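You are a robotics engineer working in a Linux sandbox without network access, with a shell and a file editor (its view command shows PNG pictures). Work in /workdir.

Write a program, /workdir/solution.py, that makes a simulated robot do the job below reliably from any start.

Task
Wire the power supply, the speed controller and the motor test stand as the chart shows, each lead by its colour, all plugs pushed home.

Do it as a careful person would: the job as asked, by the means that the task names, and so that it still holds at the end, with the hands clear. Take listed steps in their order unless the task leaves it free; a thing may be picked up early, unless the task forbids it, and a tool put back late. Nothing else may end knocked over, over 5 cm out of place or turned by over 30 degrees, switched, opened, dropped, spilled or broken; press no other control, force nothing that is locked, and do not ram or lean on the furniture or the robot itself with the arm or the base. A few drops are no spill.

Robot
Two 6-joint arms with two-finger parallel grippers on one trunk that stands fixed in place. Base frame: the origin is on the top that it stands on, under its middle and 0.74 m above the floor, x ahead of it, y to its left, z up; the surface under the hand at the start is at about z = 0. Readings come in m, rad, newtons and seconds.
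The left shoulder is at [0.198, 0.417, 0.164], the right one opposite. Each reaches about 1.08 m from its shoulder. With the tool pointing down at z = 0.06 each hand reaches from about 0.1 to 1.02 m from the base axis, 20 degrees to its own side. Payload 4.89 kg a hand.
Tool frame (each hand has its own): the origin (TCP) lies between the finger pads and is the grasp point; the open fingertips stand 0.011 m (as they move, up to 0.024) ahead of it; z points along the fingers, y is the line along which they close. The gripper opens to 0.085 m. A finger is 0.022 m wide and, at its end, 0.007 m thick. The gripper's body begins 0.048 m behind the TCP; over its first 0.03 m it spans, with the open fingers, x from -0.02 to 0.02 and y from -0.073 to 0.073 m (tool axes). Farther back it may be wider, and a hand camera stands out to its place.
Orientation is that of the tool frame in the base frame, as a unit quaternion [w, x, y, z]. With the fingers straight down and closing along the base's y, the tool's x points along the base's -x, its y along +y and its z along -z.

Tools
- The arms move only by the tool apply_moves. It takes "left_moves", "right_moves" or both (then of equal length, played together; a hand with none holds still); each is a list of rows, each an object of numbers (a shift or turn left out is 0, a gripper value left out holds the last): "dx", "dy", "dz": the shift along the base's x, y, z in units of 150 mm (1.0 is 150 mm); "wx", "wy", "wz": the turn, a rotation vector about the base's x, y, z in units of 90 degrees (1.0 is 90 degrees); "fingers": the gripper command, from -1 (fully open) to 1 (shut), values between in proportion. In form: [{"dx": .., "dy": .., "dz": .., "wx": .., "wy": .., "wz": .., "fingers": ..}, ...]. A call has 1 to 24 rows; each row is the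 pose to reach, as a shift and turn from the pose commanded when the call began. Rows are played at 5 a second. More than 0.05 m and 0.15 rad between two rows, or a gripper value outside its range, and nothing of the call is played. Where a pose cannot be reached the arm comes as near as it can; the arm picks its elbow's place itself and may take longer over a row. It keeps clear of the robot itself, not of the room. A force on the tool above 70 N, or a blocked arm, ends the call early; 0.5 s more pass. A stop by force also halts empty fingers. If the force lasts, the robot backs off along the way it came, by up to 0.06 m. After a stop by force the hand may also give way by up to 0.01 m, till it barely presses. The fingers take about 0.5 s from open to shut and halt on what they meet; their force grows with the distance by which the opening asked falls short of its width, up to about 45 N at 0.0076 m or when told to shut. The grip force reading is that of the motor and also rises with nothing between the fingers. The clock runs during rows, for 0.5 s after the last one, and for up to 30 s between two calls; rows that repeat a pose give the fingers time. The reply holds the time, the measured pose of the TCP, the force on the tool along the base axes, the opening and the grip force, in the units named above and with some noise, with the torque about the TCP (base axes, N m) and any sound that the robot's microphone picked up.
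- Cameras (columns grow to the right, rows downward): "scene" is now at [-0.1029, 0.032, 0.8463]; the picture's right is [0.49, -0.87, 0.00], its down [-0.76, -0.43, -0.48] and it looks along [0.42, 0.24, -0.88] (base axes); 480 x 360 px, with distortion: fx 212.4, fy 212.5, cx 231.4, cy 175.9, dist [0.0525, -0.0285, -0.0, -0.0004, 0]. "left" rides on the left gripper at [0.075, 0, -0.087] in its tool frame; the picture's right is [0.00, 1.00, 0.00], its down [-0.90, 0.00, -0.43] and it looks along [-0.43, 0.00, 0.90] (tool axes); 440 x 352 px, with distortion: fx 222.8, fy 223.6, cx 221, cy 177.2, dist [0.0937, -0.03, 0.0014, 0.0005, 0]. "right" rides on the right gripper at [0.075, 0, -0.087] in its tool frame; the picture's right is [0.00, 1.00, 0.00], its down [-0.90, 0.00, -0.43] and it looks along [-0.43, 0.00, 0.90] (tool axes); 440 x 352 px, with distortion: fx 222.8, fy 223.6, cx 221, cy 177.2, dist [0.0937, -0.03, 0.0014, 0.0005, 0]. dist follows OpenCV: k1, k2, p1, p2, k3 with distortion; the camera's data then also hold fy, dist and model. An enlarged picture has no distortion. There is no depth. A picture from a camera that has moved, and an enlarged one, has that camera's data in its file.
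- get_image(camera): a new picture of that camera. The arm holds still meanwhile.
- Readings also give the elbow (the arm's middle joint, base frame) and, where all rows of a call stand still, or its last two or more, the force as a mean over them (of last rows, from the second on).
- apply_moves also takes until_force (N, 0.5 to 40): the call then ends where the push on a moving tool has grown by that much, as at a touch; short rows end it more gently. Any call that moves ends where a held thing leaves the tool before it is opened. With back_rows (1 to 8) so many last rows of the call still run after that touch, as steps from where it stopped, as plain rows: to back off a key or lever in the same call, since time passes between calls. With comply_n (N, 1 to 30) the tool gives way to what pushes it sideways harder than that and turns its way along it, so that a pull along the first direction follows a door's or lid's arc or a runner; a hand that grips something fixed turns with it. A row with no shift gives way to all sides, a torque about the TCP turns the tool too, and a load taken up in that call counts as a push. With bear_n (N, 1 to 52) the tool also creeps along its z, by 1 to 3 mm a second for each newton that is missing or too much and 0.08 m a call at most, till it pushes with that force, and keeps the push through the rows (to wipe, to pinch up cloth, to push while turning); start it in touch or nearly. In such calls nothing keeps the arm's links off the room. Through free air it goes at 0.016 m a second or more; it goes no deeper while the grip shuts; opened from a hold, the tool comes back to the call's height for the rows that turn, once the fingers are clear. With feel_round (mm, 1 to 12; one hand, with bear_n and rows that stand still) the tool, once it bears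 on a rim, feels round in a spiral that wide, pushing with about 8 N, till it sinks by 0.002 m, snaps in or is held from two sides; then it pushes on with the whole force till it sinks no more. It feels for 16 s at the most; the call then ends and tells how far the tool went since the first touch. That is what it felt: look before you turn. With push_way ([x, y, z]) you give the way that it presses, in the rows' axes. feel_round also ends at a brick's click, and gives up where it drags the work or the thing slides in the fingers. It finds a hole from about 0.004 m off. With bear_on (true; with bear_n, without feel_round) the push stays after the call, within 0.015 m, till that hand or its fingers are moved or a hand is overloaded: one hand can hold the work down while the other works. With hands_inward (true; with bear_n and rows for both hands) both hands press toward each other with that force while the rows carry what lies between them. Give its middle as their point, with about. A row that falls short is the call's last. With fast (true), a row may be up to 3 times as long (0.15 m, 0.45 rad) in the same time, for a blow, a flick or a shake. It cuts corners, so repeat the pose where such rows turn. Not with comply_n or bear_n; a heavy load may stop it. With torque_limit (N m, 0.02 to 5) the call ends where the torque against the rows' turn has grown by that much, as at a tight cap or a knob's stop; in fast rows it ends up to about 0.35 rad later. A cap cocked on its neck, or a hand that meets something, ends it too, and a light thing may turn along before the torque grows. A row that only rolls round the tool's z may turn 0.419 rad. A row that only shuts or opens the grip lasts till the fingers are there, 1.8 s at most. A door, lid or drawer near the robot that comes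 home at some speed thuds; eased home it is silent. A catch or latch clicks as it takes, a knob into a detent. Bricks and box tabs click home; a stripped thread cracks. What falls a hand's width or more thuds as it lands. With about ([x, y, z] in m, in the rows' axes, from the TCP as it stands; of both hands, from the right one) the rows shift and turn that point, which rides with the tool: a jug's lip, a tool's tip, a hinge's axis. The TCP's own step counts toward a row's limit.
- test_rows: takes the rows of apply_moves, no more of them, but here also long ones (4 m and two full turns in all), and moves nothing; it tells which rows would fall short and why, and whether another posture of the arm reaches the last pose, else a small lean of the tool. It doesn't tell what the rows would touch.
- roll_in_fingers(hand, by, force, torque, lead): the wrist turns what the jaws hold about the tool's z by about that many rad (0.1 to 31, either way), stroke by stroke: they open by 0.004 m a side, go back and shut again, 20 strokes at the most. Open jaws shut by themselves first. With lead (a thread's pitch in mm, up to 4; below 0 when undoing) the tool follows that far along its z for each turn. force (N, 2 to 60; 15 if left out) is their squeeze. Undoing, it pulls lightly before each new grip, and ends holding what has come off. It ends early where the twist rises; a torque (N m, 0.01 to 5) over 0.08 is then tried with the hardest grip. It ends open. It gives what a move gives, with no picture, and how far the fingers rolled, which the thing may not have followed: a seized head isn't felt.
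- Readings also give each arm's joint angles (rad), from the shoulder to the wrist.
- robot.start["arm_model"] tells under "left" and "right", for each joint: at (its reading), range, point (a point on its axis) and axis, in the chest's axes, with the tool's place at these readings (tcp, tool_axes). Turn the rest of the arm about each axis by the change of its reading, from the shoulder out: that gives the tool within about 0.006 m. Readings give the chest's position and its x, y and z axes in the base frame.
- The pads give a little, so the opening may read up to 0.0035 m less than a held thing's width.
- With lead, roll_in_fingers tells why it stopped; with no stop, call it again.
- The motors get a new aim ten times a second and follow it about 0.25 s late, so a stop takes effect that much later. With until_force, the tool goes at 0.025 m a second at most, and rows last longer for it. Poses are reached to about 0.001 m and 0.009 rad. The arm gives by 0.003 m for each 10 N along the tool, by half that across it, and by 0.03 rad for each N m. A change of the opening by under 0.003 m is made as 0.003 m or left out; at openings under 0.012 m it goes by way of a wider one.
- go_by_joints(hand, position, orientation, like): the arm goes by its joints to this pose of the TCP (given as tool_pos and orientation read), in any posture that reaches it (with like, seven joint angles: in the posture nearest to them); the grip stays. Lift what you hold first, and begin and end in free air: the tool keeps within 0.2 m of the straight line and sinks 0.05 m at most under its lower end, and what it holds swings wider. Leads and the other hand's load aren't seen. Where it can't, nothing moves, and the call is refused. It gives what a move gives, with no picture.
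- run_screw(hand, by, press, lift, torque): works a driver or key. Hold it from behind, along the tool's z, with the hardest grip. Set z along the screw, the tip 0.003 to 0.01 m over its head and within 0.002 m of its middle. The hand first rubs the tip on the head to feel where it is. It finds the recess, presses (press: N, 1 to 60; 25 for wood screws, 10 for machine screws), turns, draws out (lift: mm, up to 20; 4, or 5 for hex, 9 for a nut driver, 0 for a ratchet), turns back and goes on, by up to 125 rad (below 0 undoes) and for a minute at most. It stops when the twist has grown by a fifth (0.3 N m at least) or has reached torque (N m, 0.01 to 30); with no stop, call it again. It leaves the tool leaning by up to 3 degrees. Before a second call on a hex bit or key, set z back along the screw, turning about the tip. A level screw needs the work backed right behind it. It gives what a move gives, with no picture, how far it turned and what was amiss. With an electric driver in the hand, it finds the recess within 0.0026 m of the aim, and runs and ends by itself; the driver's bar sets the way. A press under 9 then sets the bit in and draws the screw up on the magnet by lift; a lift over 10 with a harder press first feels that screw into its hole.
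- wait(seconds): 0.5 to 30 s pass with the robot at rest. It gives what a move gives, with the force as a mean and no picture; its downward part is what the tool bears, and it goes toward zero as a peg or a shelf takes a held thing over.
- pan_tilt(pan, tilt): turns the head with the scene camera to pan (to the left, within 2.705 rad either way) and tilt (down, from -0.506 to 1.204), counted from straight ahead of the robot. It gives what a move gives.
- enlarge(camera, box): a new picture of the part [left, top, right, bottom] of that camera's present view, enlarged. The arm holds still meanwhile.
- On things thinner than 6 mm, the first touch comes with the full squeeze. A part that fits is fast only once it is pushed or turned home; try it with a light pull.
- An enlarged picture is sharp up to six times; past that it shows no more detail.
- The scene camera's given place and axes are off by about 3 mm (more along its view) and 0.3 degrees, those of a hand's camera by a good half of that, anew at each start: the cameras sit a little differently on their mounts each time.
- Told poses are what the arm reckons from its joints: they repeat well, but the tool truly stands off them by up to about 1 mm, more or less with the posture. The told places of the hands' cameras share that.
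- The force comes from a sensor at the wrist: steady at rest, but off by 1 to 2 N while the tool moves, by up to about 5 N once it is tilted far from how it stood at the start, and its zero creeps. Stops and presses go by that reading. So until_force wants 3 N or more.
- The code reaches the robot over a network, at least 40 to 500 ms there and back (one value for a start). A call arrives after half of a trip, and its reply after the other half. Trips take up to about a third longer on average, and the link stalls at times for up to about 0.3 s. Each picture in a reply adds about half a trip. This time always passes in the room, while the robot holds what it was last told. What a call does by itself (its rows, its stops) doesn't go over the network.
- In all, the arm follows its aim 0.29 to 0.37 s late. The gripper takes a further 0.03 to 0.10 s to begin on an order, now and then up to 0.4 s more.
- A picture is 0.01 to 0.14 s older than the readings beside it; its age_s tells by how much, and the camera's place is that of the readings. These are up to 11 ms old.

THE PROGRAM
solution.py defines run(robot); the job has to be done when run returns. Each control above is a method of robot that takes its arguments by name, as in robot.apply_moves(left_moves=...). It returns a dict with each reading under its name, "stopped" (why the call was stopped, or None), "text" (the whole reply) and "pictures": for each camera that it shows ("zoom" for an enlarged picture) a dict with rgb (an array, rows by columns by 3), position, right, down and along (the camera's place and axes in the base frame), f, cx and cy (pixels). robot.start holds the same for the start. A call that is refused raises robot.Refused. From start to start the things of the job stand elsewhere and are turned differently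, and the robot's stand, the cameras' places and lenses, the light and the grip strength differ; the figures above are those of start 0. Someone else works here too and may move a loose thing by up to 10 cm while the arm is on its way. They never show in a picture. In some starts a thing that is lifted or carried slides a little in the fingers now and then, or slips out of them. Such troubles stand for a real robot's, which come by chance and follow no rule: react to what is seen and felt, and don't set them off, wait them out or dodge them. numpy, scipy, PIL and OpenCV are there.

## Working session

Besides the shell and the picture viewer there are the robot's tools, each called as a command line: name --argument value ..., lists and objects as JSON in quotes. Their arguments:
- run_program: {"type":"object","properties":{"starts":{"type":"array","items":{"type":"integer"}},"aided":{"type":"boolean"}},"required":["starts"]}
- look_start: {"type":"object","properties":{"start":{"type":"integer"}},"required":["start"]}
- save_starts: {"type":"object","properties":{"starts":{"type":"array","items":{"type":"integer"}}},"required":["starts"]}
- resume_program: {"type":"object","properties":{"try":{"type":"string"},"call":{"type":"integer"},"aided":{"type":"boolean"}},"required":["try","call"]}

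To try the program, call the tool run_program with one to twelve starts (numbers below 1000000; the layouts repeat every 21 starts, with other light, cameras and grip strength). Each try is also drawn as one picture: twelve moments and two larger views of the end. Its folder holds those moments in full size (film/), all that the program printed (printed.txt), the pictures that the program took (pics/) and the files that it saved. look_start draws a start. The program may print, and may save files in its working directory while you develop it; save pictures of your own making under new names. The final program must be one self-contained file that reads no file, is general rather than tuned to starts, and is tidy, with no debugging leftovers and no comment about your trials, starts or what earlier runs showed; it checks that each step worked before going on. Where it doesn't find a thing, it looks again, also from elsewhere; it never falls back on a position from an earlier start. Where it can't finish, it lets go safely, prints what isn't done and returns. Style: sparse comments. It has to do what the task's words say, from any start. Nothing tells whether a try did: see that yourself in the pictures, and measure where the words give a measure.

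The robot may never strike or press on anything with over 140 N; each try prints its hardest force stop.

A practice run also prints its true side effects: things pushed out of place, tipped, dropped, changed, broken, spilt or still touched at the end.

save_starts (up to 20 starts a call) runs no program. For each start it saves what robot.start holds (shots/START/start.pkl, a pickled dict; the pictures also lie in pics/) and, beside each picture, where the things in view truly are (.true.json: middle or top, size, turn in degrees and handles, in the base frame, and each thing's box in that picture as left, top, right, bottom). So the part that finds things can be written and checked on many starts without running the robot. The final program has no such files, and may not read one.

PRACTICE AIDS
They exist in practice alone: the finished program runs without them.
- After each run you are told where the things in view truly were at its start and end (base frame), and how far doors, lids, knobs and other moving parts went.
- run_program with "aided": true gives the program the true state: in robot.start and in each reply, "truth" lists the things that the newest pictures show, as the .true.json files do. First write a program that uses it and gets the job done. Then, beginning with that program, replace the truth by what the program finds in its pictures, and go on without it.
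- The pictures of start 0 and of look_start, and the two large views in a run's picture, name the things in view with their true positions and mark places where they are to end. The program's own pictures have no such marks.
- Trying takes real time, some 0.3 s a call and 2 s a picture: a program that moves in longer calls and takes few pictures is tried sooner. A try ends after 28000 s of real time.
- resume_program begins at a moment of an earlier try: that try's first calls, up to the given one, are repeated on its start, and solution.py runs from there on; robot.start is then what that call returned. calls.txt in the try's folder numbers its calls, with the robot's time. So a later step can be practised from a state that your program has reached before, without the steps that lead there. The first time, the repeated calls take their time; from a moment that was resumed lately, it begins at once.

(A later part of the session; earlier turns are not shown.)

```bash
cd /workdir; cat dev/parts/d_job.py
```

```text
# ---------------------------------------------------------------- the job

TAKE, SET = rad(45), rad(-45)
NARROW, PINCH = .024, .018
GRIP_AT = .0205
PIN_WAY = np.array([1, 0, 1]) / np.sqrt(2)
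PIN_TIP = PAD_CORNER + .0055 * np.array([1, 0, -1]) / np.sqrt(2) + (GRIP_AT + PIN) * PIN_WAY
PIN_AXES = np.array([PIN_WAY, [0, 1, 0], np.array([1, 0, -1]) / np.sqrt(2)])
CORD_END = PIN_TIP - (PIN + BARREL + RELIEF) * PIN_WAY
LANES = np.arange(.09, .175, .01)
SKEWS = sorted(np.linspace(-.7, .7, 15), key=abs)
DANGLE, HANG, TRAIL = .36, .045, .235
MISSES = 5
NOTHING = np.zeros((0, 3))

Grasp = namedtuple('Grasp', 'cost plug pose opening')
Landing = namedtuple('Landing', 'cost socket poses plug')


def over(grasp):
    return shifted(grasp, .11 * UP - .03 * toward(grasp[3]))


class Job:
    def __init__(self, robot):
        self.robot = robot
        shoulder = np.add(robot.start['chest position'], robot.start['arm_model']['left']['point'][0])
        self.room = Room(shoulder)
        self.hand = Hand(robot, self.room)
        self.wiring = {}
        self.sockets = None
        self.seated = {}
        self.plugs, self.cords = {}, {}
        self.colour = None
        self.misses = dict.fromkeys(INKS, 0)
        self.shunned = NOTHING

    # ---- finding things

    def raise_arms(self):
        """Lifts both hands and parks the right one high over its own shoulder."""
        def rows(side, goal, count):
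            shift = (goal - np.array(self.hand.reply[side + '_tool_pos'])) / .15
            return [dict(zip(('dx', 'dy', 'dz'), map(float, shift * k / count))) for k in range(1, count + 1)]

        tops = {side: np.r_[self.hand.reply[side + '_tool_pos'][:2], .42] for side in ('left', 'right')}
        self.hand.call('apply_moves', **{side + '_moves': rows(side, top, 6) for side, top in tops.items()})
        self.hand.call('apply_moves', right_moves=rows('right', np.array([.3, -.29, .69]), 18))

    def look_from(self, eye, pitch, height=.2):
        self.hand.travel(pose_with(CAMERA, eye, np.pi, rad(pitch)), height, opening=OPEN, rest=2)

    def find_units(self):
        for y in (.3, .1, .5, .2):
            self.look_from((.36, y, .52), 20, .4)
            row = find_row(self.hand.view(), y)
            if row is not None:
                self.room.row = row
                self.sockets = place(row, SOCKET_AT)
                self.update_room()
                return
        raise Setback('the controller and the motor stand are not to be seen')

    def study_chart(self):
        y = .27
        for other in (.1, .45, .2, .35, 0, .55):
            self.look_from((.29, y, .47), -25, .4)
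            chart = find_chart(self.hand.view())
            if chart is not None and abs(chart[1] - y) < .09:
                wiring = read_chart(self.hand.zoom(place(chart, on_chart([(0, .17)]))[0], 1.2), chart)
                if wiring:
                    self.room.chart, self.wiring = chart, wiring
                    return
            y = other if chart is None or abs(chart[1] - y) < .02 else chart[1]
        raise Setback('the chart cannot be read')

    def find_sockets(self):
        rough = place(self.room.row, SOCKET_AT)
        for unit in map(list, UNITS):
            middle = rough[unit].mean(0)
            for x, y, z in ((.04, 0, .27), (.08, .05, .25), (.08, -.05, .3), (.13, 0, .25)):
                self.look_from(middle + [x, y, z], 12)
                rings = find_rings(self.hand.zoom(middle, 1.9), rough[unit])
                if rings is not None:
                    self.sockets[unit] = rings
                    break
            else:
                raise Setback('the socket %s is not to be seen' % SOCKETS[unit[0]])
        slope, _ = np.polyfit(self.sockets[:, 1], self.sockets[:, 0], 1)
        middle = (self.sockets - place((0, 0, -slope), SOCKET_AT)).mean(0)
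        self.room.row = np.array([middle[0], middle[1], -slope])
        self.update_room()

    def solids(self):
        """Boxes round the units and the seated plugs, in the row's frame."""
        boxes = [(np.array(low), np.array(high)) for _, low, high in HOUSINGS]
        tops = within(self.room.row, self.sockets)
        return boxes + [(tops[k] - [RADIUS, RADIUS, 0], tops[k] + [RADIUS, RADIUS, .04]) for k in self.seated]

    def update_room(self):
        beyond = [((-1, .49, 0), (1, 2, .08)), ((-1, -2, 0), (1, -.64, .08))]
        self.room.boxes = self.solids() + beyond

    def bench(self, view, low, high, cell):
        for lo, hi in self.solids():
            view.hide(place(self.room.row, grid(*zip(lo - .002, hi + .002)).reshape(-1, 3)))
        edge = CHART_WIDTH / 2 + .004
        view.hide(place(self.room.chart, on_chart(grid([-edge, edge], [-.004, CHART_LENGTH + .01]).reshape(-1, 2))))
        return Bench(view, low, high, cell)

    def open_colours(self):
        return [colour for colour, ends in self.wiring.items() if not self.seated.keys() >= set(ends)]

    def anchor(self, colour):
        """The socket that holds one end of this lead, if any."""
        return next((k for k in self.wiring[colour] if k in self.seated), None)

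    def survey(self, stations=(-.32, 0, .32), out=.115):
        """Looks along the bench for the leads."""
        plugs, cords = {c: [] for c in self.open_colours()}, {c: [] for c in INKS}
        eyes = place(self.room.row, np.array([(out, y, .4) for y in stations]))
        if abs(eyes[0, 1] - self.hand.pose[1]) > abs(eyes[-1, 1] - self.hand.pose[1]):
            eyes = eyes[::-1]
        for eye in eyes:
            self.look_from(eye, 5)
            view = self.hand.zoom(eye * [1, 1, 0] + [.015, 0, 0], 1.6)
            bench = self.bench(view, eye - [.2, .24, 0], eye + [.24, .24, 0], .001)
            for colour in plugs:
                plugs[colour] += [p._replace(score=p.score - abs(p.front[1] - eye[1])) for p in bench.plugs(colour)]
            for colour in cords:
                cords[colour].append(bench.cord(colour))
        self.plugs = {colour: distinct(found) for colour, found in plugs.items()}
        self.cords = {colour: np.concatenate(found) for colour, found in cords.items()}

    # ---- planning

    def other_leads(self, colour):
        return np.concatenate([points for c, points in self.cords.items() if c != colour])

    def gap_for(self, pose, opening):
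        """The room that the hand has when it comes down to grip something."""
        return min(self.room.clearance(steps([over(pose), shifted(pose, .04 * UP), pose]), opening),
                   self.room.clearance(over(pose)[None], OPEN) - .007)

    def upright(self, spot, bearing, opening):
        """The pose that grips at a spot straight from above, if there is room."""
        poses = np.array([self.room.unwound(pose_with(FINGER_END, spot, bearing + d, 0)) for d in (0, np.pi)])
        poses = poses[np.argsort(np.abs(self.room.posture(poses)[1]))]
        return next((pose for pose in poses if self.gap_for(pose, opening) > .003), None)

    def grasp(self, plug, others=NOTHING):
        """The best way to take a lying plug: aslant, ready for a socket, or else upright, to lay it better."""
        spot = (plug.front - GRIP_AT * toward(plug.bearing)) * [1, 1, 0] + .0005 * UP
        near = np.abs(within((*spot[:2], plug.bearing), others))
        crowd = .5 * min(1, ((near[:, 0] < .014) & (near[:, 1] < .013)).sum() / 8)
        crowd += .2 * min(1, ((near[:, 0] < .03) & (near[:, 1] < .021)).sum() / 20)
        found = []
        for skew in SKEWS:
            if found and crowd + abs(skew) > min(g.cost for g in found):
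                break
            opening = NARROW + .02 * skew ** 2
            pose = self.room.unwound(pose_with(PAD_CORNER, spot, plug.bearing + skew, TAKE))
            gap = self.gap_for(pose, opening)
            if gap > .003:
                found.append(Grasp(crowd + abs(skew) + .3 * ramp(gap, .012, .003), plug, pose, opening))
        if not found:
            pose = self.upright(middle_of(plug) * [1, 1, 0] + .002 * UP, plug.bearing, NARROW)
            return None if pose is None else Grasp(crowd + .9, plug, pose, NARROW)
        return min(found, key=lambda g: g.cost)

    def seat_pose(self, socket, bearing, height):
        return self.room.unwound(pose_with(PIN_TIP, self.sockets[socket] + height * UP, bearing, SET))

    def before(self, socket, bearing):
        return shifted(self.seat_pose(socket, bearing, .035), .03 * toward(bearing))

    def approaches(self, socket):
        """Bearings from which the hand can seat a plug in this socket, best first."""
        found = []
        for turn in rad([0, 10, -10, 20, -20, 30, -30, 40, -40]):
            bearing = self.room.row[2] + turn
            seat = self.seat_pose(socket, bearing, -PIN)
            path = steps([self.before(socket, bearing), shifted(seat, .03 * UP), shifted(seat, .012 * UP)])
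            away = steps([shifted(seat, .004 * UP), shifted(seat, .03 * toward(bearing) + .008 * UP)])
            turned = [[0, 0, 0, d, 0] for d in (-.04, .04)]
            gap = min(self.room.clearance(np.concatenate([path + d, away[::-1] + d]), NARROW) for d in turned)
            if gap > .004:
                found.append(bearing)
        return found

    def lying(self, colour, lane, y, bearing):
        """A plug laid in the lane, and how awkward it would be to take it from about there."""
        plug = Plug(colour, place(self.room.row, np.array([lane, y, RADIUS])), self.room.row[2] + bearing, 0)
        off = within((*middle_of(plug)[:2], plug.bearing), self.other_leads(colour))
        cost = 1 - np.exp(-np.exp(-(off[:, 0] / .04) ** 2 - (off[:, 1] / .025) ** 2).sum() / 100)
        cost += .5 * ramp(within(self.room.chart, plug.front)[0], -.07, -.02)
        return plug, cost + .5 * (np.linalg.norm(self.shunned - plug.front, axis=1) < .03).sum()

    def handy(self, plug):
        """Whether a plug could be taken aslant even if it came to lie a little differently."""
        strays = (plug._replace(front=plug.front + [.015 * a, 0, 0], bearing=plug.bearing + b)
                  for a, b in product((-1, 1), np.sign(plug.bearing) * np.array([-.5, .1])))
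        return all(grasp and grasp.pose[4] for grasp in map(self.grasp, strays))

    def berths(self, near):
        """Handy places in the lane for the free plug of the present lead, best first."""
        anchor = self.anchor(self.colour)
        y = within(self.room.row, near if anchor is None else self.sockets[anchor])[1]
        options = []
        for lane, side, out in product(LANES[::2], (-1, 1), (.04, .08, .12, .2) if anchor is None else (.15, .18, .21)):
            plug, cost = self.lying(self.colour, lane, y + side * out, side * np.pi / 2)
            if -.53 < y + side * out < .4 and (anchor is None or np.hypot(lane, out) < .235):
                options.append((cost + 4 * np.linalg.norm(plug.front - near), plug))
        return filter(self.handy, (plug for _, plug in sorted(options, key=lambda o: o[0])))

    def landings(self, colour):
        """Ways to lay a hanging lead's free plug in the lane while the held one goes to a socket, best first."""
        ys = within(self.room.row, self.sockets)[:, 1]
        approaches = {k: self.approaches(k) for k in self.wiring[colour]}
        options = []
        for (first, second), side, lane in product((self.wiring[colour], self.wiring[colour][::-1]), (-1, 1), LANES):
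            out = side * np.sqrt(TRAIL ** 2 - lane ** 2)
            plug, cost = self.lying(colour, lane, ys[first] + out, np.arctan2(out, lane + .03))
            grasp = self.grasp(plug) if approaches[second] and -.53 < ys[first] + out < .4 else None
            taken = self.room.unwound(pose_with(PAD_CORNER, plug.front, side * np.pi / 2, TAKE))
            for bearing in approaches[first][:4] if grasp else ():
                # With the free plug right behind the hand, the cord would lie across the socket.
                extra = .6 * ramp(side * (plug.bearing - bearing), .65, .2) + .5 * abs(bearing - self.room.row[2])
                roll = min(abs(self.seat_pose(second, b, 0)[3] - taken[3]) for b in approaches[second])
                extra += grasp.cost ** 2 + 1.2 * (roll > 2.5) + 4 * abs(lane - .13)
                options.append((cost + extra, first, bearing, lane, side, plug))
        for cost, first, bearing, lane, side, plug in sorted(options, key=lambda o: o[0]):
            for pitch in rad([-45, -30, -15, 0]):
                poses = self.trail(first, bearing, lane, side, pitch)
                if self.room.clearance(steps(poses), .012) > .005:
                    yield Landing(cost, first, poses, plug)
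                    break

    def trail(self, socket, bearing, lane, side, pitch):
        """Poses that let the free plug touch down, draw it along the lane and end over the socket.

        The cord stays nearly taut, which keeps it off the socket.
        """
        hover = self.seat_pose(socket, bearing, .014)
        y = within(self.room.row, self.sockets[socket])[1]
        poses = []
        for along, z in ((.28, DANGLE), (.26, .27), (.03, .24), (-.02, .17)):
            hanging = place(self.room.row, np.array([lane - .01, y + along * side, z]))
            turned = np.array([pose_with(CORD_END, hanging + HANG * toward(b), b, pitch)
                               for b in np.linspace(hover[3], np.pi, 30)])
            heading, roll = self.room.posture(turned)[:2]
            poses.append(turned[np.argmax((np.abs(roll) < 2.9) & (np.abs(turned[:, 3] - heading - np.pi) < np.pi))])
        return poses + [shifted(hover, .03 * toward(bearing) + .03 * UP), shifted(hover, .008 * UP), hover]

    def plan_landing(self, colour, start):
        """The best landing that the arm can get to from start, its poses led in by the way there."""
        for landing in islice(self.landings(colour), 12):
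            way = self.room.first_clear(start, self.room.routes(start, landing.poses[0], DANGLE), .012)
            if way is not None:
                return way, landing
        raise Setback('no room to lay the %s lead' % colour)

    def tether(self, anchor):
        """Tells whether a path keeps the held plug within the cord's length of a seated one."""
        def reach(path):
            ends = path[:, :3] + tool_axes(path) @ CORD_END
            return np.linalg.norm(ends - self.sockets[anchor] - (BARREL + RELIEF) * UP, axis=1).max()

        limit = max(CORD - .018, reach(self.hand.pose[None]) + .003)
        return lambda path: reach(path) < limit

    def arches(self, anchor, socket):
        """Ways for a lead's second plug that lift the slack over the units and drop it behind them."""
        start, fixed, goal = self.hand.pose, self.sockets[anchor], self.sockets[socket]
        span = np.linalg.norm((goal - fixed)[:2])
        bearings = sorted(self.approaches(socket), key=lambda b: abs(self.seat_pose(socket, b, 0)[3] - start[3]) > 2.5)
        for unwind, bearing, back, rise in product((0, 1), bearings, (.08, .06, .04, .02, 0), (.14, .19, .24)):
            hover = self.seat_pose(socket, bearing, .03)
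< truncated lines 279-310 >
...) > 25:
                spread, ways = np.linalg.eigh(np.cov(near[:, :2].T))
                frame = np.r_[near.mean(0)[:2], np.arctan2(ways[1, 1], ways[0, 1])]
                if spread[0] < .0028 ** 2 and spread[1] > .009 ** 2:
                    off = np.abs(within(frame, others))
                    cost = min(1, ((off[:, 0] < .017) & (off[:, 1] < .016)).sum() / 8)
                    cost += .3 * min(1, ((off[:, 0] < .03) & (off[:, 1] < .03)).sum() / 20)
                    cost += (np.linalg.norm(self.shunned - spot, axis=1) < .03).sum()
                    spots.append((cost + 4 * abs(np.linalg.norm(frame[:2] - middle[:2]) - .13), frame))
        for _, (x, y, bearing) in sorted(spots, key=lambda s: s[0]):
            pose = self.upright(np.array([x, y, .0005]), bearing, PINCH)
            if pose is not None:
                yield pose

    # ---- handling

    def look_close(self, point):
        return self.bench(self.hand.zoom(point, 2.4), point - .085, point + .085, .0005)

    def close_on(self, pose, opening, thickness):
        self.hand.go([shifted(pose, .035 * UP)], opening=opening, step=.03, rest=0)
        self.hand.go([shifted(pose, .008 * UP), pose], step=.01)
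        self.hand.close(thickness)

    def take(self, plug):
        """Takes a lying plug aslant, after laying it better if need be."""
        grasp = self.grasp(plug)
        for _ in range(5):
            if grasp is None:
                break
            self.hand.travel(over(grasp.pose), opening=OPEN, rest=2)
            bench = self.look_close(middle_of(grasp.plug))
            plug = min(bench.plugs(self.colour), key=lambda p: np.linalg.norm(p.front - grasp.plug.front), default=None)
            if plug is None:
                raise Setback('the %s plug is not where it should be' % self.colour)
            planned, grasp = grasp, self.grasp(plug, np.concatenate([bench.cord(c) for c in INKS if c != self.colour]))
            log('      close', plug.front, np.degrees(plug.bearing).round(), round(plug.score, 2), 'off', (plug.front - planned.plug.front)[:2], grasp and (round(float(grasp.cost), 2), np.degrees(grasp.pose[3:]).round()))
            if grasp and np.linalg.norm((grasp.pose - planned.pose) * [1, 1, 1, .06, 1]) < .05:
                self.close_on(grasp.pose, grasp.opening, 2 * RADIUS)
                self.check_hold()
                if grasp.pose[4]:
                    return
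                grasp = self.grasp(self.lay(plug))
        raise Setback('no room to take the %s plug' % self.colour)

    def lay(self, plug):
        """Moves a plug that is held upright to a handy place, and lets it go there."""
        hand = self.hand
        for berth in self.berths(plug.front):
            # The cord turns the plug part of the way back.
            turn = wrap(berth.bearing - plug.bearing)
            goal = np.r_[middle_of(berth)[:2], hand.pose[2] + .001, hand.pose[3] + turn + np.clip(turn / 2, -.4, .4), 0]
            way = [hand.pose, shifted(hand.pose, .025 * UP), shifted(goal, .025 * UP), goal]
            if self.room.clearance(steps(way), NARROW) > 0:
                log('LAY', berth.front, np.degrees(berth.bearing))
                hand.go(way[1:], step=.015)
                hand.open(NARROW)
                hand.go([shifted(goal, .05 * UP)], rest=0)
                return berth
        hand.open(NARROW)
        raise Setback('no room to lay the %s plug' % self.colour)

    def check_hold(self):
        if not .009 < self.hand.width < .014:
            raise Setback('the fingers do not hold the %s plug alone' % self.colour)

    def sight(self, socket, bearing):
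        """With the pin over a socket: its tip in the tool frame, the pitch that stands it upright, and the socket."""
        hand = self.hand
        self.check_hold()
        view = hand.zoom(hand.where(PIN_TIP), 4)
        tip, frame, fit = find_held(view, hand.where(PIN_TIP), PIN_AXES @ hand.axes.T)
        ring, clear = find_ring(view, self.sockets[socket], toward(bearing + np.pi / 2))
        log('      held', (frame * [1e3, 1e3, 57, 57]).round(1), round(fit, 2), 'ring', ((ring - self.sockets[socket]) * 1e3).round(1), round(clear, 2))
        if fit < .62:
            raise Setback('the %s plug sits badly in the fingers' % self.colour)
        pitch = SET + np.clip(frame[2] - np.clip(frame[2], -.035, .035), -.15, .35)
        return hand.axes.T @ (tip - hand.pose[:3]), pitch, ring if clear > .5 else self.sockets[socket]

    def enter(self, socket, bearing):
        """Gets the pin into the socket's mouth; gives the tip, the socket and the force reading in free air."""
        hand, depth = self.hand, 0
        for attempt in range(5):
            if attempt:
                hand.go([shifted(hand.pose, .008 * UP), self.seat_pose(socket, bearing, .014)], step=.01, rest=2)
            tip, pitch, ring = self.sight(socket, bearing)
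            line = (tip - hand.camera) / np.linalg.norm(tip - hand.camera)
            tip = tip + depth * line
            hand.go([pose_with(tip, ring + .003 * UP, bearing, pitch)], step=.006, rest=2)
            zero = hand.force[2]
            for _ in range(3):
                hand.press(zero + 8, 5)
                sunk = (ring - hand.where(tip))[2]
                log('      tip', ((hand.where(tip) - ring) * 1e3).round(1), 'depth %.1f' % (depth * 1e3))
                if sunk > .0035 or hand.force[2] - zero > 4:
                    break
            if sunk < .0035:
                # On the rim, the height of the touch tells how far along the line of sight the tip really is.
                depth += np.clip(sunk / (hand.axes @ line)[2], -.005, .005)
                if attempt:
                    hand.press(zero + 12, 3, feel_round=5)
            if (ring - hand.where(tip))[2] > .0035:
                return tip, ring, zero
        raise Setback('the %s plug does not find %s' % (self.colour, SOCKETS[socket]))

    def push(self, forces, floor):
        """Presses down ever harder until the plug has snapped and sinks no more; False if the hand gets too low."""
        hand = self.hand
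        for force in forces:
            height, snapped = hand.pose[2], 'snap' in hand.sounds
            hand.press(force, 5)
            if hand.pose[2] < floor or not hand.holds:
                return False
            if snapped and hand.pose[2] > height - .0005:
                return True
        return False

    def shove(self, socket, zero):
        """Pushes a plug home by its shoulder, for when the barrel slides in the fingers."""
        hand, bearing = self.hand, self.seated[socket][3]
        shoulder = self.seated[socket][:3] + tool_axes(self.seated[socket]) @ PIN_TIP + (PIN + BARREL) * UP
        hand.open(PINCH)
        hand.go([shifted(hand.pose, .015 * UP)], step=.008)
        for pitch in rad([-20, -30, -40]):
            home = self.room.unwound(pose_with(FINGER_END, shoulder - .0045 * np.tan(pitch) * UP, bearing, pitch))
            if self.room.clearance(steps([hand.pose, shifted(home, .014 * UP), home]), PINCH) > 0:
                break
        for proud in (.004, .009, .014):
            hand.go([shifted(home, proud * UP)], step=.012, opening=PINCH, rest=2)
            hand.close(.008)
            if hand.width < .0095:
                break
            hand.open(PINCH)
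        pushed = self.push(zero + np.array([28, 34, 40, 46, 46]), home[2] - .004)
        log('      shoved', round((hand.pose[2] - home[2]) * 1e3, 1), pushed)
        return hand.holds and (pushed or abs(hand.pose[2] - home[2]) < .0015)

    def seat(self, socket):
        hand, bearing = self.hand, self.hand.pose[3]
        hand.sounds.clear()
        tip, ring, zero = self.enter(socket, bearing)
        mouth = ring + np.clip(hand.where(tip) - ring, -.001, .001) * [1, 1, 0]
        self.seated[socket] = pose_with(PIN_TIP, mouth - PIN * UP, bearing, SET)
        floor = pose_with(tip, ring - PIN * UP, *hand.pose[3:])[2] - .0015
        home = self.push(zero + np.array([20, 25, 30, 35, 40]), floor)
        log('      tip', ((hand.where(tip) - ring) * 1e3).round(1), home)
        home = home or self.shove(socket, zero)
        self.update_room()
        hand.open(NARROW)
        hand.go(self.leave(hand.pose), step=.02, rest=0)
        if not home:
            self.unplug(socket)
            raise Setback('the %s plug does not go home in %s' % (self.colour, SOCKETS[socket]))

    def leave(self, pose):
        """The way out from a seated plug."""
        ahead = toward(pose[3])
        return [shifted(pose, .03 * ahead + .008 * UP), shifted(pose, .05 * ahead + .05 * UP)]

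    def unplug(self, socket):
        hand, pose = self.hand, self.seated[socket]
        near, far = self.leave(pose)
        hand.travel(far, opening=NARROW)
        hand.go([near, pose], step=.012, rest=2)
        hand.close(2 * RADIUS)
        hand.go([shifted(pose, .035 * UP)], step=.004)
        del self.seated[socket]
        self.update_room()
        self.check_hold()

    def first_end(self):
        """Seats the held plug of a loose lead; tells where the other one should then lie."""
        hand = self.hand
        lifted = shifted(hand.pose, .035 * UP)
        way, landing = self.plan_landing(self.colour, lifted)
        log('LANDING', round(landing.cost, 2), SOCKETS[landing.socket], landing.plug.front, np.degrees(landing.plug.bearing), np.degrees(landing.poses[0][4]))
        hand.go([shifted(hand.pose, .012 * UP), lifted, *way], step=.03, rest=3)
        self.check_hold()
        self.shunned = np.vstack([self.shunned, landing.plug.front])
        hand.go(landing.poses[1:], step=.027, rest=2)
        self.seat(landing.socket)
        save()
        return landing.plug

    def second_end(self, plug):
        anchor = self.anchor(self.colour)
        socket = sum(self.wiring[self.colour]) - anchor
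        self.take(plug)
        self.hand.go([shifted(self.hand.pose, .03 * UP)], step=.015, rest=0)
        save('2')
        self.hand.go_any(self.arches(anchor, socket), self.tether(anchor), step=.025, rest=2)
        self.seat(socket)
        self.shunned = NOTHING
        save('3')

    def draw_out(self):
        """Lifts a lead whose plugs can't be taken by its cord, and lays it out straight where there is room."""
        hand, colour = self.hand, self.colour
        cord = self.cords[colour]
        middle = np.median(cord, 0) if len(cord) else UP
        pose = next(self.pinches(cord, self.other_leads(colour), middle), None)
        if pose is None:
            raise Setback('the %s lead is not within reach' % colour)
        spot = np.r_[pose[:2], RADIUS]
        hand.travel(over(pose), opening=OPEN, rest=2)
        bench = self.look_close(spot)
        cord = bench.cord(colour)
        pose = next(self.pinches(cord[np.linalg.norm(cord - spot, axis=1) < .05],
                                 np.concatenate([bench.cord(c) for c in INKS if c != colour]), middle), None)
        self.shunned = np.vstack([self.shunned, spot])
        if pose is None:
            raise Setback('the %s cord is not where it should be' % colour)
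        places = [(*self.lying(colour, lane, y, side * np.pi / 2), lane, y, side)
                  for lane, y, side in product(LANES[2::2], np.arange(-.33, .34, .06), (-1, 1)) if side * y > -.1]
        for plug, _, lane, y, side in sorted(places, key=lambda p: p[1] + .3 * np.linalg.norm(p[0].front - spot)):
            poses = [np.r_[place(self.room.row, np.array([lane, y + side * along, z])), np.pi, 0]
                     for along, z in ((.08, DANGLE + .02), (.06, .29), (-.17, .2), (-.29, .06), (-.3, .035))]
            if self.room.clearance(steps(poses), PINCH) > .008 and self.handy(plug):
                break
        else:
            raise Setback('no room to lay the %s lead' % colour)
        log('DRAW', pose, 'to', plug.front, side)
        self.close_on(pose, PINCH, .005)
        if not .002 < hand.width < .0085:
            raise Setback('the fingers do not hold the %s cord alone' % colour)
        hand.go([shifted(pose, .035 * UP)], step=.015, rest=0)
        hand.go_any(self.room.routes(hand.pose, poses[0], DANGLE), step=.03, rest=3)
        hand.go(poses[1:], step=.025)
        hand.open(NARROW)
        hand.go([shifted(hand.pose, .1 * UP)], rest=0)

    def wire_next(self):
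        self.survey()
        self.colour, grasp = self.choose()
        report(self, self.colour, grasp)
        anchor = self.anchor(self.colour)
        afresh = grasp is None or self.misses[self.colour] % 3 == 2
        if anchor is None and afresh:
            self.draw_out()
        elif anchor is None:
            self.take(grasp.plug)
            self.second_end(self.first_end())
        elif afresh:
            self.unplug(anchor)
            self.second_end(self.first_end())
        else:
            self.second_end(grasp.plug)

    def let_go(self):
        """Sets down what the hand still holds, in the lane nearby, and rises clear."""
        hand = self.hand
        hand.follow([shifted(hand.pose, .03 * UP)], step=.008, opening=0 if hand.holds else NARROW)
        if hand.holds:
            anchor = self.anchor(self.colour)
            goals = (self.grasp(plug).pose for plug in islice(self.berths(hand.pose[:3] * [1, 1, 0]), 5))
            ways = (way + [shifted(goal, .012 * UP)] for goal in goals
                    for way in chain([[over(goal)]], self.room.routes(hand.pose, over(goal), .15)))
            poses = self.room.first_clear(hand.pose, ways, hand.width, None if anchor is None else self.tether(anchor))
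            if poses is not None:
                hand.follow(poses, step=.025)
            hand.open(NARROW)
            hand.follow([shifted(hand.pose, .08 * UP)], rest=0)

    def prepare(self):
        self.raise_arms()
        self.find_units()
        self.study_chart()
        self.hand.calibrate()
        self.find_sockets()

    def inspect(self):
        for unit in map(list, UNITS):
            middle = self.sockets[unit].mean(0)
            self.look_from(middle + [.12, 0, .24], 32, .3)
            self.hand.zoom(middle + .015 * UP, 1.8)

    def work(self):
        """Wires lead after lead; a step that fails is tried again in another way."""
        while self.open_colours() and sum(self.misses.values()) < MISSES:
            try:
                save()
                self.wire_next()
            except (Setback, self.robot.Refused) as trouble:
                print('Trying again:', trouble)
                log('SETBACK', trouble)
                self.misses[self.colour or self.open_colours()[0]] += 1
                self.let_go()
        self.inspect()


def run(robot):
    job = Job(robot)
    try:
        job.prepare()
        job.work()
    except (Setback, robot.Refused) as trouble:
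        print('Stopped:', trouble)
    for colour in job.open_colours() if job.wiring else INKS:
        print('Not done: the %s lead is not plugged in at both ends.' % colour)
```

```bash
cd /workdir; sed -n 272,315p dev/parts/d_job.py; cat dev/parts/c_arm.py
```

```text
    def arches(self, anchor, socket):
        """Ways for a lead's second plug that lift the slack over the units and drop it behind them."""
        start, fixed, goal = self.hand.pose, self.sockets[anchor], self.sockets[socket]
        span = np.linalg.norm((goal - fixed)[:2])
        bearings = sorted(self.approaches(socket), key=lambda b: abs(self.seat_pose(socket, b, 0)[3] - start[3]) > 2.5)
        for unwind, bearing, back, rise in product((0, 1), bearings, (.08, .06, .04, .02, 0), (.14, .19, .24)):
            hover = self.seat_pose(socket, bearing, .03)
            slack = np.sqrt(max((CORD - .035) ** 2 - span ** 2 - back ** 2, 0))
            top = fixed[2] + np.clip(slack - .016, .06, .16) - goal[2]
            high = shifted(self.seat_pose(socket, bearing, top), (0 if slack > .07 else .1) * (fixed - goal) * [1, 1, 0])
            lifted = np.array([start[0], .85 * start[1] + .15 * fixed[1], rise,
                               start[3] + .3 * np.clip(high[3] - start[3], -1, 1), start[4] / 3])
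            upright = np.array([self.room.row[0] + .15, (lifted + high)[1] / 2, rise, np.pi, 0])
            behind = -back * toward(self.room.row[2])
            way = [lifted] + [upright] * unwind + [shifted(high, .05 * toward(bearing)), shifted(high, behind)]
            yield way + [shifted(hover, behind + .02 * UP)] * (back > 0) + [hover, self.seat_pose(socket, bearing, .014)]

    def choose(self):
        """The lead to go on with, and the best way to take it; leads that span others' sockets come last."""
        def span(colour):
            return abs(np.diff(SOCKET_AT[list(self.wiring[colour]), 1])[0])

        colours = self.open_colours()
        options = []
        for colour in colours:
            a, b = self.wiring[colour]
            covered = sum(span(c) < span(colour) - .02 and any(a < k < b for k in self.wiring[c]) for c in colours)
            grasps = filter(None, (self.grasp(plug, self.other_leads(colour)) for plug in self.plugs[colour]))
            best = min(grasps, key=lambda g: g.cost, default=None)
            cost = (min(best.cost, 1) if best else 1.1) + 1.2 * covered + .2 * (a not in UNITS[0])
            options.append((cost + .3 * self.misses[colour] - 3 * (self.anchor(colour) is not None), colour, best))
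        return min(options, key=lambda o: o[0])[1:]

    def pinches(self, cord, others, middle):
        """Upright poses that pinch a cord where it runs free, best first; its ends are preferred."""
        spots = []
        for spot in cord[np.unique(np.round(cord / .008), axis=0, return_index=True)[1]]:
            near = cord[np.linalg.norm(cord - spot, axis=1) < .02]
            if len(near) > 25:
                spread, ways = np.linalg.eigh(np.cov(near[:, :2].T))
                frame = np.r_[near.mean(0)[:2], np.arctan2(ways[1, 1], ways[0, 1])]
                if spread[0] < .0028 ** 2 and spread[1] > .009 ** 2:
                    off = np.abs(within(frame, others))
                    cost = min(1, ((off[:, 0] < .017) & (off[:, 1] < .016)).sum() / 8)
# ---------------------------------------------------------------- moving

OPEN = .085
CAMERA = np.array([.075, 0, -.087])
CAMERA_AXES = np.array([[0, 1, 0], [-.902, 0, -.432], [-.432, 0, .902]])
FINGER_END, PAD_CORNER = np.array([0, 0, .0235]), np.array([-.011, 0, .0235])


class Setback(Exception):
    """A step didn't work; the job goes on from a new look."""


def tool_axes(poses):
    ahead, pitch = toward(poses[..., 3]), poses[..., 4, None]
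    x, z = np.cos(pitch) * ahead + np.sin(pitch) * UP, np.sin(pitch) * ahead - np.cos(pitch) * UP
    return np.stack([x, np.cross(z, x), z], -1)


def pose_with(tool_point, at, bearing, pitch):
    """The pose that brings a point of the tool to a place."""
    pose = np.array([0, 0, 0, bearing, pitch], float)
    pose[:3] = at - tool_axes(pose) @ tool_point
    return pose


def shifted(pose, by):
    return pose + [*by, 0, 0]


def steps(poses, length=.02, turn=.1):
    """The straight path through the poses, cut into short steps."""
    path = []
    for a, b in zip(poses, poses[1:]):
        count = int(np.ceil(max(np.linalg.norm((b - a)[:3]) / length, np.linalg.norm((b - a)[3:]) / turn, 1e-6)))
        path.extend(np.linspace(a, b, count + 1)[1:])


def hand_balls(opening):
    """Balls (x, y, z, radius) in the tool frame that enclose the hand and its camera."""
    half = opening / 2
    outline = np.array([(.011, half + .007, .0235), (.011, half + .013, -.005),
                        (.0175, half + .0315, -.0265), (.02, .061 + .15 * opening, -.063)])
    edge = np.concatenate([np.linspace(a, b, 5, endpoint=False) for a, b in zip(outline, outline[1:])] + [outline[-1:]])
    fingers = np.concatenate([edge * [sx, sy, 1] for sx, sy in product((-1, -.4, .3, 1), (-1, 0, 1))
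                              if sy or abs(sx) == 1])
    body = [(0, y, -.08, .025) for y in (-.04, .04)] + [(0, 0, z, .043) for z in np.arange(-.095, -.31, -.035)]
    return np.concatenate([np.pad(fingers, ((0, 0), (0, 1))), body, [(.083, 0, -.103, .03), (.05, 0, -.125, .025)]])


def box_gap(points, low, high):
    beyond = np.maximum(low - points, points - high)
    return np.linalg.norm(np.maximum(beyond, 0), axis=-1) + np.minimum(beyond.max(-1), 0)


class Room:
    """What the left arm can reach, and what stands in its way."""

    def __init__(self, base):
        self.base = base
        self.row = self.chart = None
        self.boxes = []
        self.fixtures = [((.74, -2, -1), (2, 2, 2)), ((-.3, -.08, 0), (.09, .08, 1)),
                         ((-.1, -.55, 0), (.17, -.2, 1.1)), ((-.1, -.5, .66), (.36, -.21, 1.1))]

    def posture(self, poses):
        """Heading of the arm, roll of the wrist, whether the joints allow it, and balls for the links."""
        axes = tool_axes(poses)
        x, z = axes[..., 0], axes[..., 2]
        wrist = poses[:, :3] - .242 * z - self.base
        radius = np.hypot(wrist[:, 0], wrist[:, 1])
        heading = np.arctan2(wrist[:, 1], wrist[:, 0]) + np.arcsin(np.minimum(.134 / radius, 1))
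        ahead, side = toward(heading), toward(heading - np.pi / 2)
        lean = np.arctan2(-(z * ahead).sum(1), -z[:, 2])[:, None]
        link = np.cos(lean) * ahead - np.sin(lean) * UP
        end = wrist - .134 * side - .1 * link
        span = np.linalg.norm(end, axis=1)
        lift = (np.arctan2(end[:, 2], (end * ahead).sum(1))
                + np.arccos(np.clip((.425 ** 2 - .392 ** 2 + span ** 2) / (.85 * span), -1, 1)))[:, None]
        elbow = .425 * (np.cos(lift) * ahead + np.sin(lift) * UP)
        roll = np.arctan2((x * np.cross(z, link)).sum(1), -(x * link).sum(1))
        possible = (radius > .2) & (span > .16) & (span < .8) & (np.abs(roll) < 3.03)
        lower = [elbow + k * (end - elbow) for k in (.2, .4, .6, .8)]
        lower += [end + k * side for k in (-.02, .04, .1, .16)] + [wrist - .05 * link, wrist + .03 * link]
        upper = [k * elbow + .138 * side for k in (0, .15, .3, .5)] + [0 * side, 0 * side - .1 * UP]
        return heading, roll, possible, np.stack(lower, 1) + self.base, np.stack(upper, 1) + self.base

    def unwound(self, pose):
        """The same pose, its bearing counted the way the wrist has to turn to get there."""
        heading = self.posture(pose[None])[0][0]
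        return np.r_[pose[:3], heading + (pose[3] - heading) % (2 * np.pi), pose[4]]

    def clearance(self, path, opening):
        """The smallest gap along a path; negative where it can't be followed."""
        _, roll, possible, lower, upper = self.posture(path)
        if not possible.all() or np.abs(np.diff(roll)).max(initial=0) > 1:
            return -1.
        balls = hand_balls(opening)
        hand = path[:, None, :3] + balls[:, :3] @ tool_axes(path).transpose(0, 2, 1)
        points = np.concatenate([hand, lower], 1)
        radii = np.r_[balls[:, 3], np.full(lower.shape[1], .05)]
        gaps = [box_gap(points, *box) for box in self.fixtures]
        gaps.append(np.where(radii > 0, points[..., 2], 1))
        if self.row is not None:
            local = within(self.row, points)
            gaps += [box_gap(local, *box) for box in self.boxes]
        if self.chart is not None:
            local = within(self.chart, points)
            face = local[..., 2] * np.sin(CHART_LEAN) - local[..., 0] * np.cos(CHART_LEAN)
            gaps.append(np.maximum(face, box_gap(local, (0, -CHART_WIDTH / 2, -1), (.2, CHART_WIDTH / 2, .266))) - .004)
        few = (balls[:, 3] > 0) | (np.arange(len(balls)) % 7 == 0)
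        own = np.linalg.norm(hand[:, few, None] - upper[:, None], axis=-1) - balls[few, 3, None] - .085
        return min((np.min(gaps, 0) - radii).min(), own.min())

    def routes(self, start, goal, height):
        """Ways from start to goal by the lane in front of the units, the plainest first."""
        lane = self.row[0] if self.row is not None else .225
        for unwind, rise, upright, out in product((0, 1), (0, .06, .14), (0, .5, 1), (.14, .2, .1)):
            up, down = (np.array([np.clip(p[0], lane + out, lane + out + .06), p[1],
                                  max(p[2], height + rise), p[3], p[4] * (1 - upright)]) for p in (start, goal))
            yield [up, np.r_[(up + down)[:3] / 2, np.pi, 0], down, goal] if unwind else [up, down, goal]

    def first_clear(self, start, ways, opening, allowed=None):
        """The first of these lists of poses that the arm can follow from start."""
        for way in ways:
            poses = [self.unwound(p) for p in (start, *way)]
            ends = [self.clearance(p[None], opening) for p in (poses[0], poses[-1])]
            path = steps(poses)
            if ends[1] > 0 and (allowed is None or allowed(path)):
                if self.clearance(path, opening) > min(.015, min(ends) / 2, min(ends)) - .002:
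                    return poses[1:]
        return None


class Hand:
    """The left hand."""

    def __init__(self, robot, room):
        self.robot, self.room = robot, room
        self.reply = robot.start
        self.opening = OPEN
        self.sounds = []
        self.whole = robot.start['pictures']['left']
        self.camera = self.axes.T @ np.subtract(self.whole['position'], self.reply['left_tool_pos'])
        self.backdrops = []

    def call(self, name, **arguments):
        self.reply = {**self.reply, **getattr(self.robot, name)(**arguments)}
        self.sounds += [sound for sound in ('snap', 'pop') if sound in self.reply['text'].partition('heard')[2]]
        return self.reply

    @property
    def axes(self):
        w, x, y, z = self.reply['left_orientation']
        return Rotation.from_quat([x, y, z, w]).as_matrix()

    @property
    def pose(self):
        a = self.axes
        return self.room.unwound(np.array([*self.reply['left_tool_pos'], np.arctan2(a[0, 1], -a[1, 1]),
                                           np.arctan2(a[2, 0], -a[2, 2])]))

    @property
    def width(self):
        return self.reply['left_gripper_width']

    @property
    def force(self):
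        return np.array(self.reply['left_wrist_force'])

    def where(self, tool_point):
        return self.reply['left_tool_pos'] + self.axes @ tool_point

    def play(self, shifts, turns=(0, 0, 0), openings=None, **options):
        table = np.empty((len(shifts), 7))
        table[:, :3], table[:, 3:6] = np.divide(shifts, .15), np.divide(turns, np.pi / 2)
        table[:, 6] = 1 - 2 * (self.opening if openings is None else openings) / OPEN
        rows = [dict(zip(('dx', 'dy', 'dz', 'wx', 'wy', 'wz', 'fingers'), row)) for row in table.tolist()]
        self.call('apply_moves', left_moves=rows, **options)
        self.opening = self.opening if openings is None else openings[-1]

    def follow(self, poses, step=.04, opening=None, rest=1, **options):
        """Goes through the poses; False if the arm was stopped or fell short."""
        if opening is not None:
            self.opening = opening
        path = steps([self.pose, *map(self.room.unwound, poses)], step, min(.135, step * 5))
        for part in np.array_split(path, len(path) // (24 - rest) + 1):
            part = np.concatenate([part, np.repeat(part[-1:], rest, 0)])
            turns = Rotation.from_matrix(tool_axes(part) @ self.axes.T).as_rotvec()
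            self.play(part[:, :3] - self.reply['left_tool_pos'], turns, **options)
            if self.reply['stopped'] or np.linalg.norm(self.pose[:3] - part[-1, :3]) > .022:
                return False
        return True

    def go(self, poses, **options):
        if not self.follow(poses, **options):
            raise Setback('the arm was held up: %s' % (self.reply['stopped'] or 'it fell short'))

    def go_any(self, ways, allowed=None, **options):
        poses = self.room.first_clear(self.pose, ways, max(self.opening, self.width, options.get('opening', 0)), allowed)
        if poses is None:
            raise Setback('no clear way for the arm')
        self.go(poses, **options)

    def travel(self, goal, height=.2, **options):
        self.go_any(chain([[goal]], self.room.routes(self.pose, goal, height)), **options)

    def open(self, opening):
        self.opening = opening
        self.play(np.zeros((2, 3)))

    def close(self, thickness):
        """Shuts the fingers, slowly over the last millimetres."""
        self.play(np.zeros((5, 3)), openings=np.maximum(thickness + np.array([.004, .0005, -.0025, -.007, -1]), 0))
        if self.reply['stopped']:
            raise Setback('the fingers were held up: %s' % self.reply['stopped'])

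    @property
    def holds(self):
        return self.opening == 0 and self.width > .002

    def press(self, force, rows, **options):
        self.play(np.zeros((rows, 3)), bear_n=float(force), push_way=[0, 0, -1], **options)

    def seen(self, picture):
        return View({**picture, 'position': self.where(self.camera)}, self.width)

    def view(self):
        self.whole = self.call('get_image', camera='left')['pictures']['left']
        self.backdrops.append(self.whole['rgb'])
        return self.seen(self.whole)

    def calibrate(self):
        """Finds the camera's true place on the hand from the open fingers in the pictures so far."""
        self.view()
        blend = self.seen({**self.whole, 'rgb': np.mean(self.backdrops, 0)})
        self.camera = self.camera + find_mount(blend, self.pose[:3], self.axes)

    def zoom(self, point, factor):
        """An enlarged view round a point."""
        local = CAMERA_AXES @ self.axes.T @ (point - self.where(self.camera))
        size = np.array(self.whole['rgb'].shape[1::-1])
        half = size / factor / 2
        middle = local[:2] / local[2] * self.whole['f'] + [self.whole['cx'], self.whole['cy']]
        middle = np.clip(middle, half, size - half)
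        box = [int(round(v)) for v in (*(middle - half), *(middle + half))]
        return self.seen(self.call('enlarge', camera='left', box=box)['pictures']['zoom'])
```

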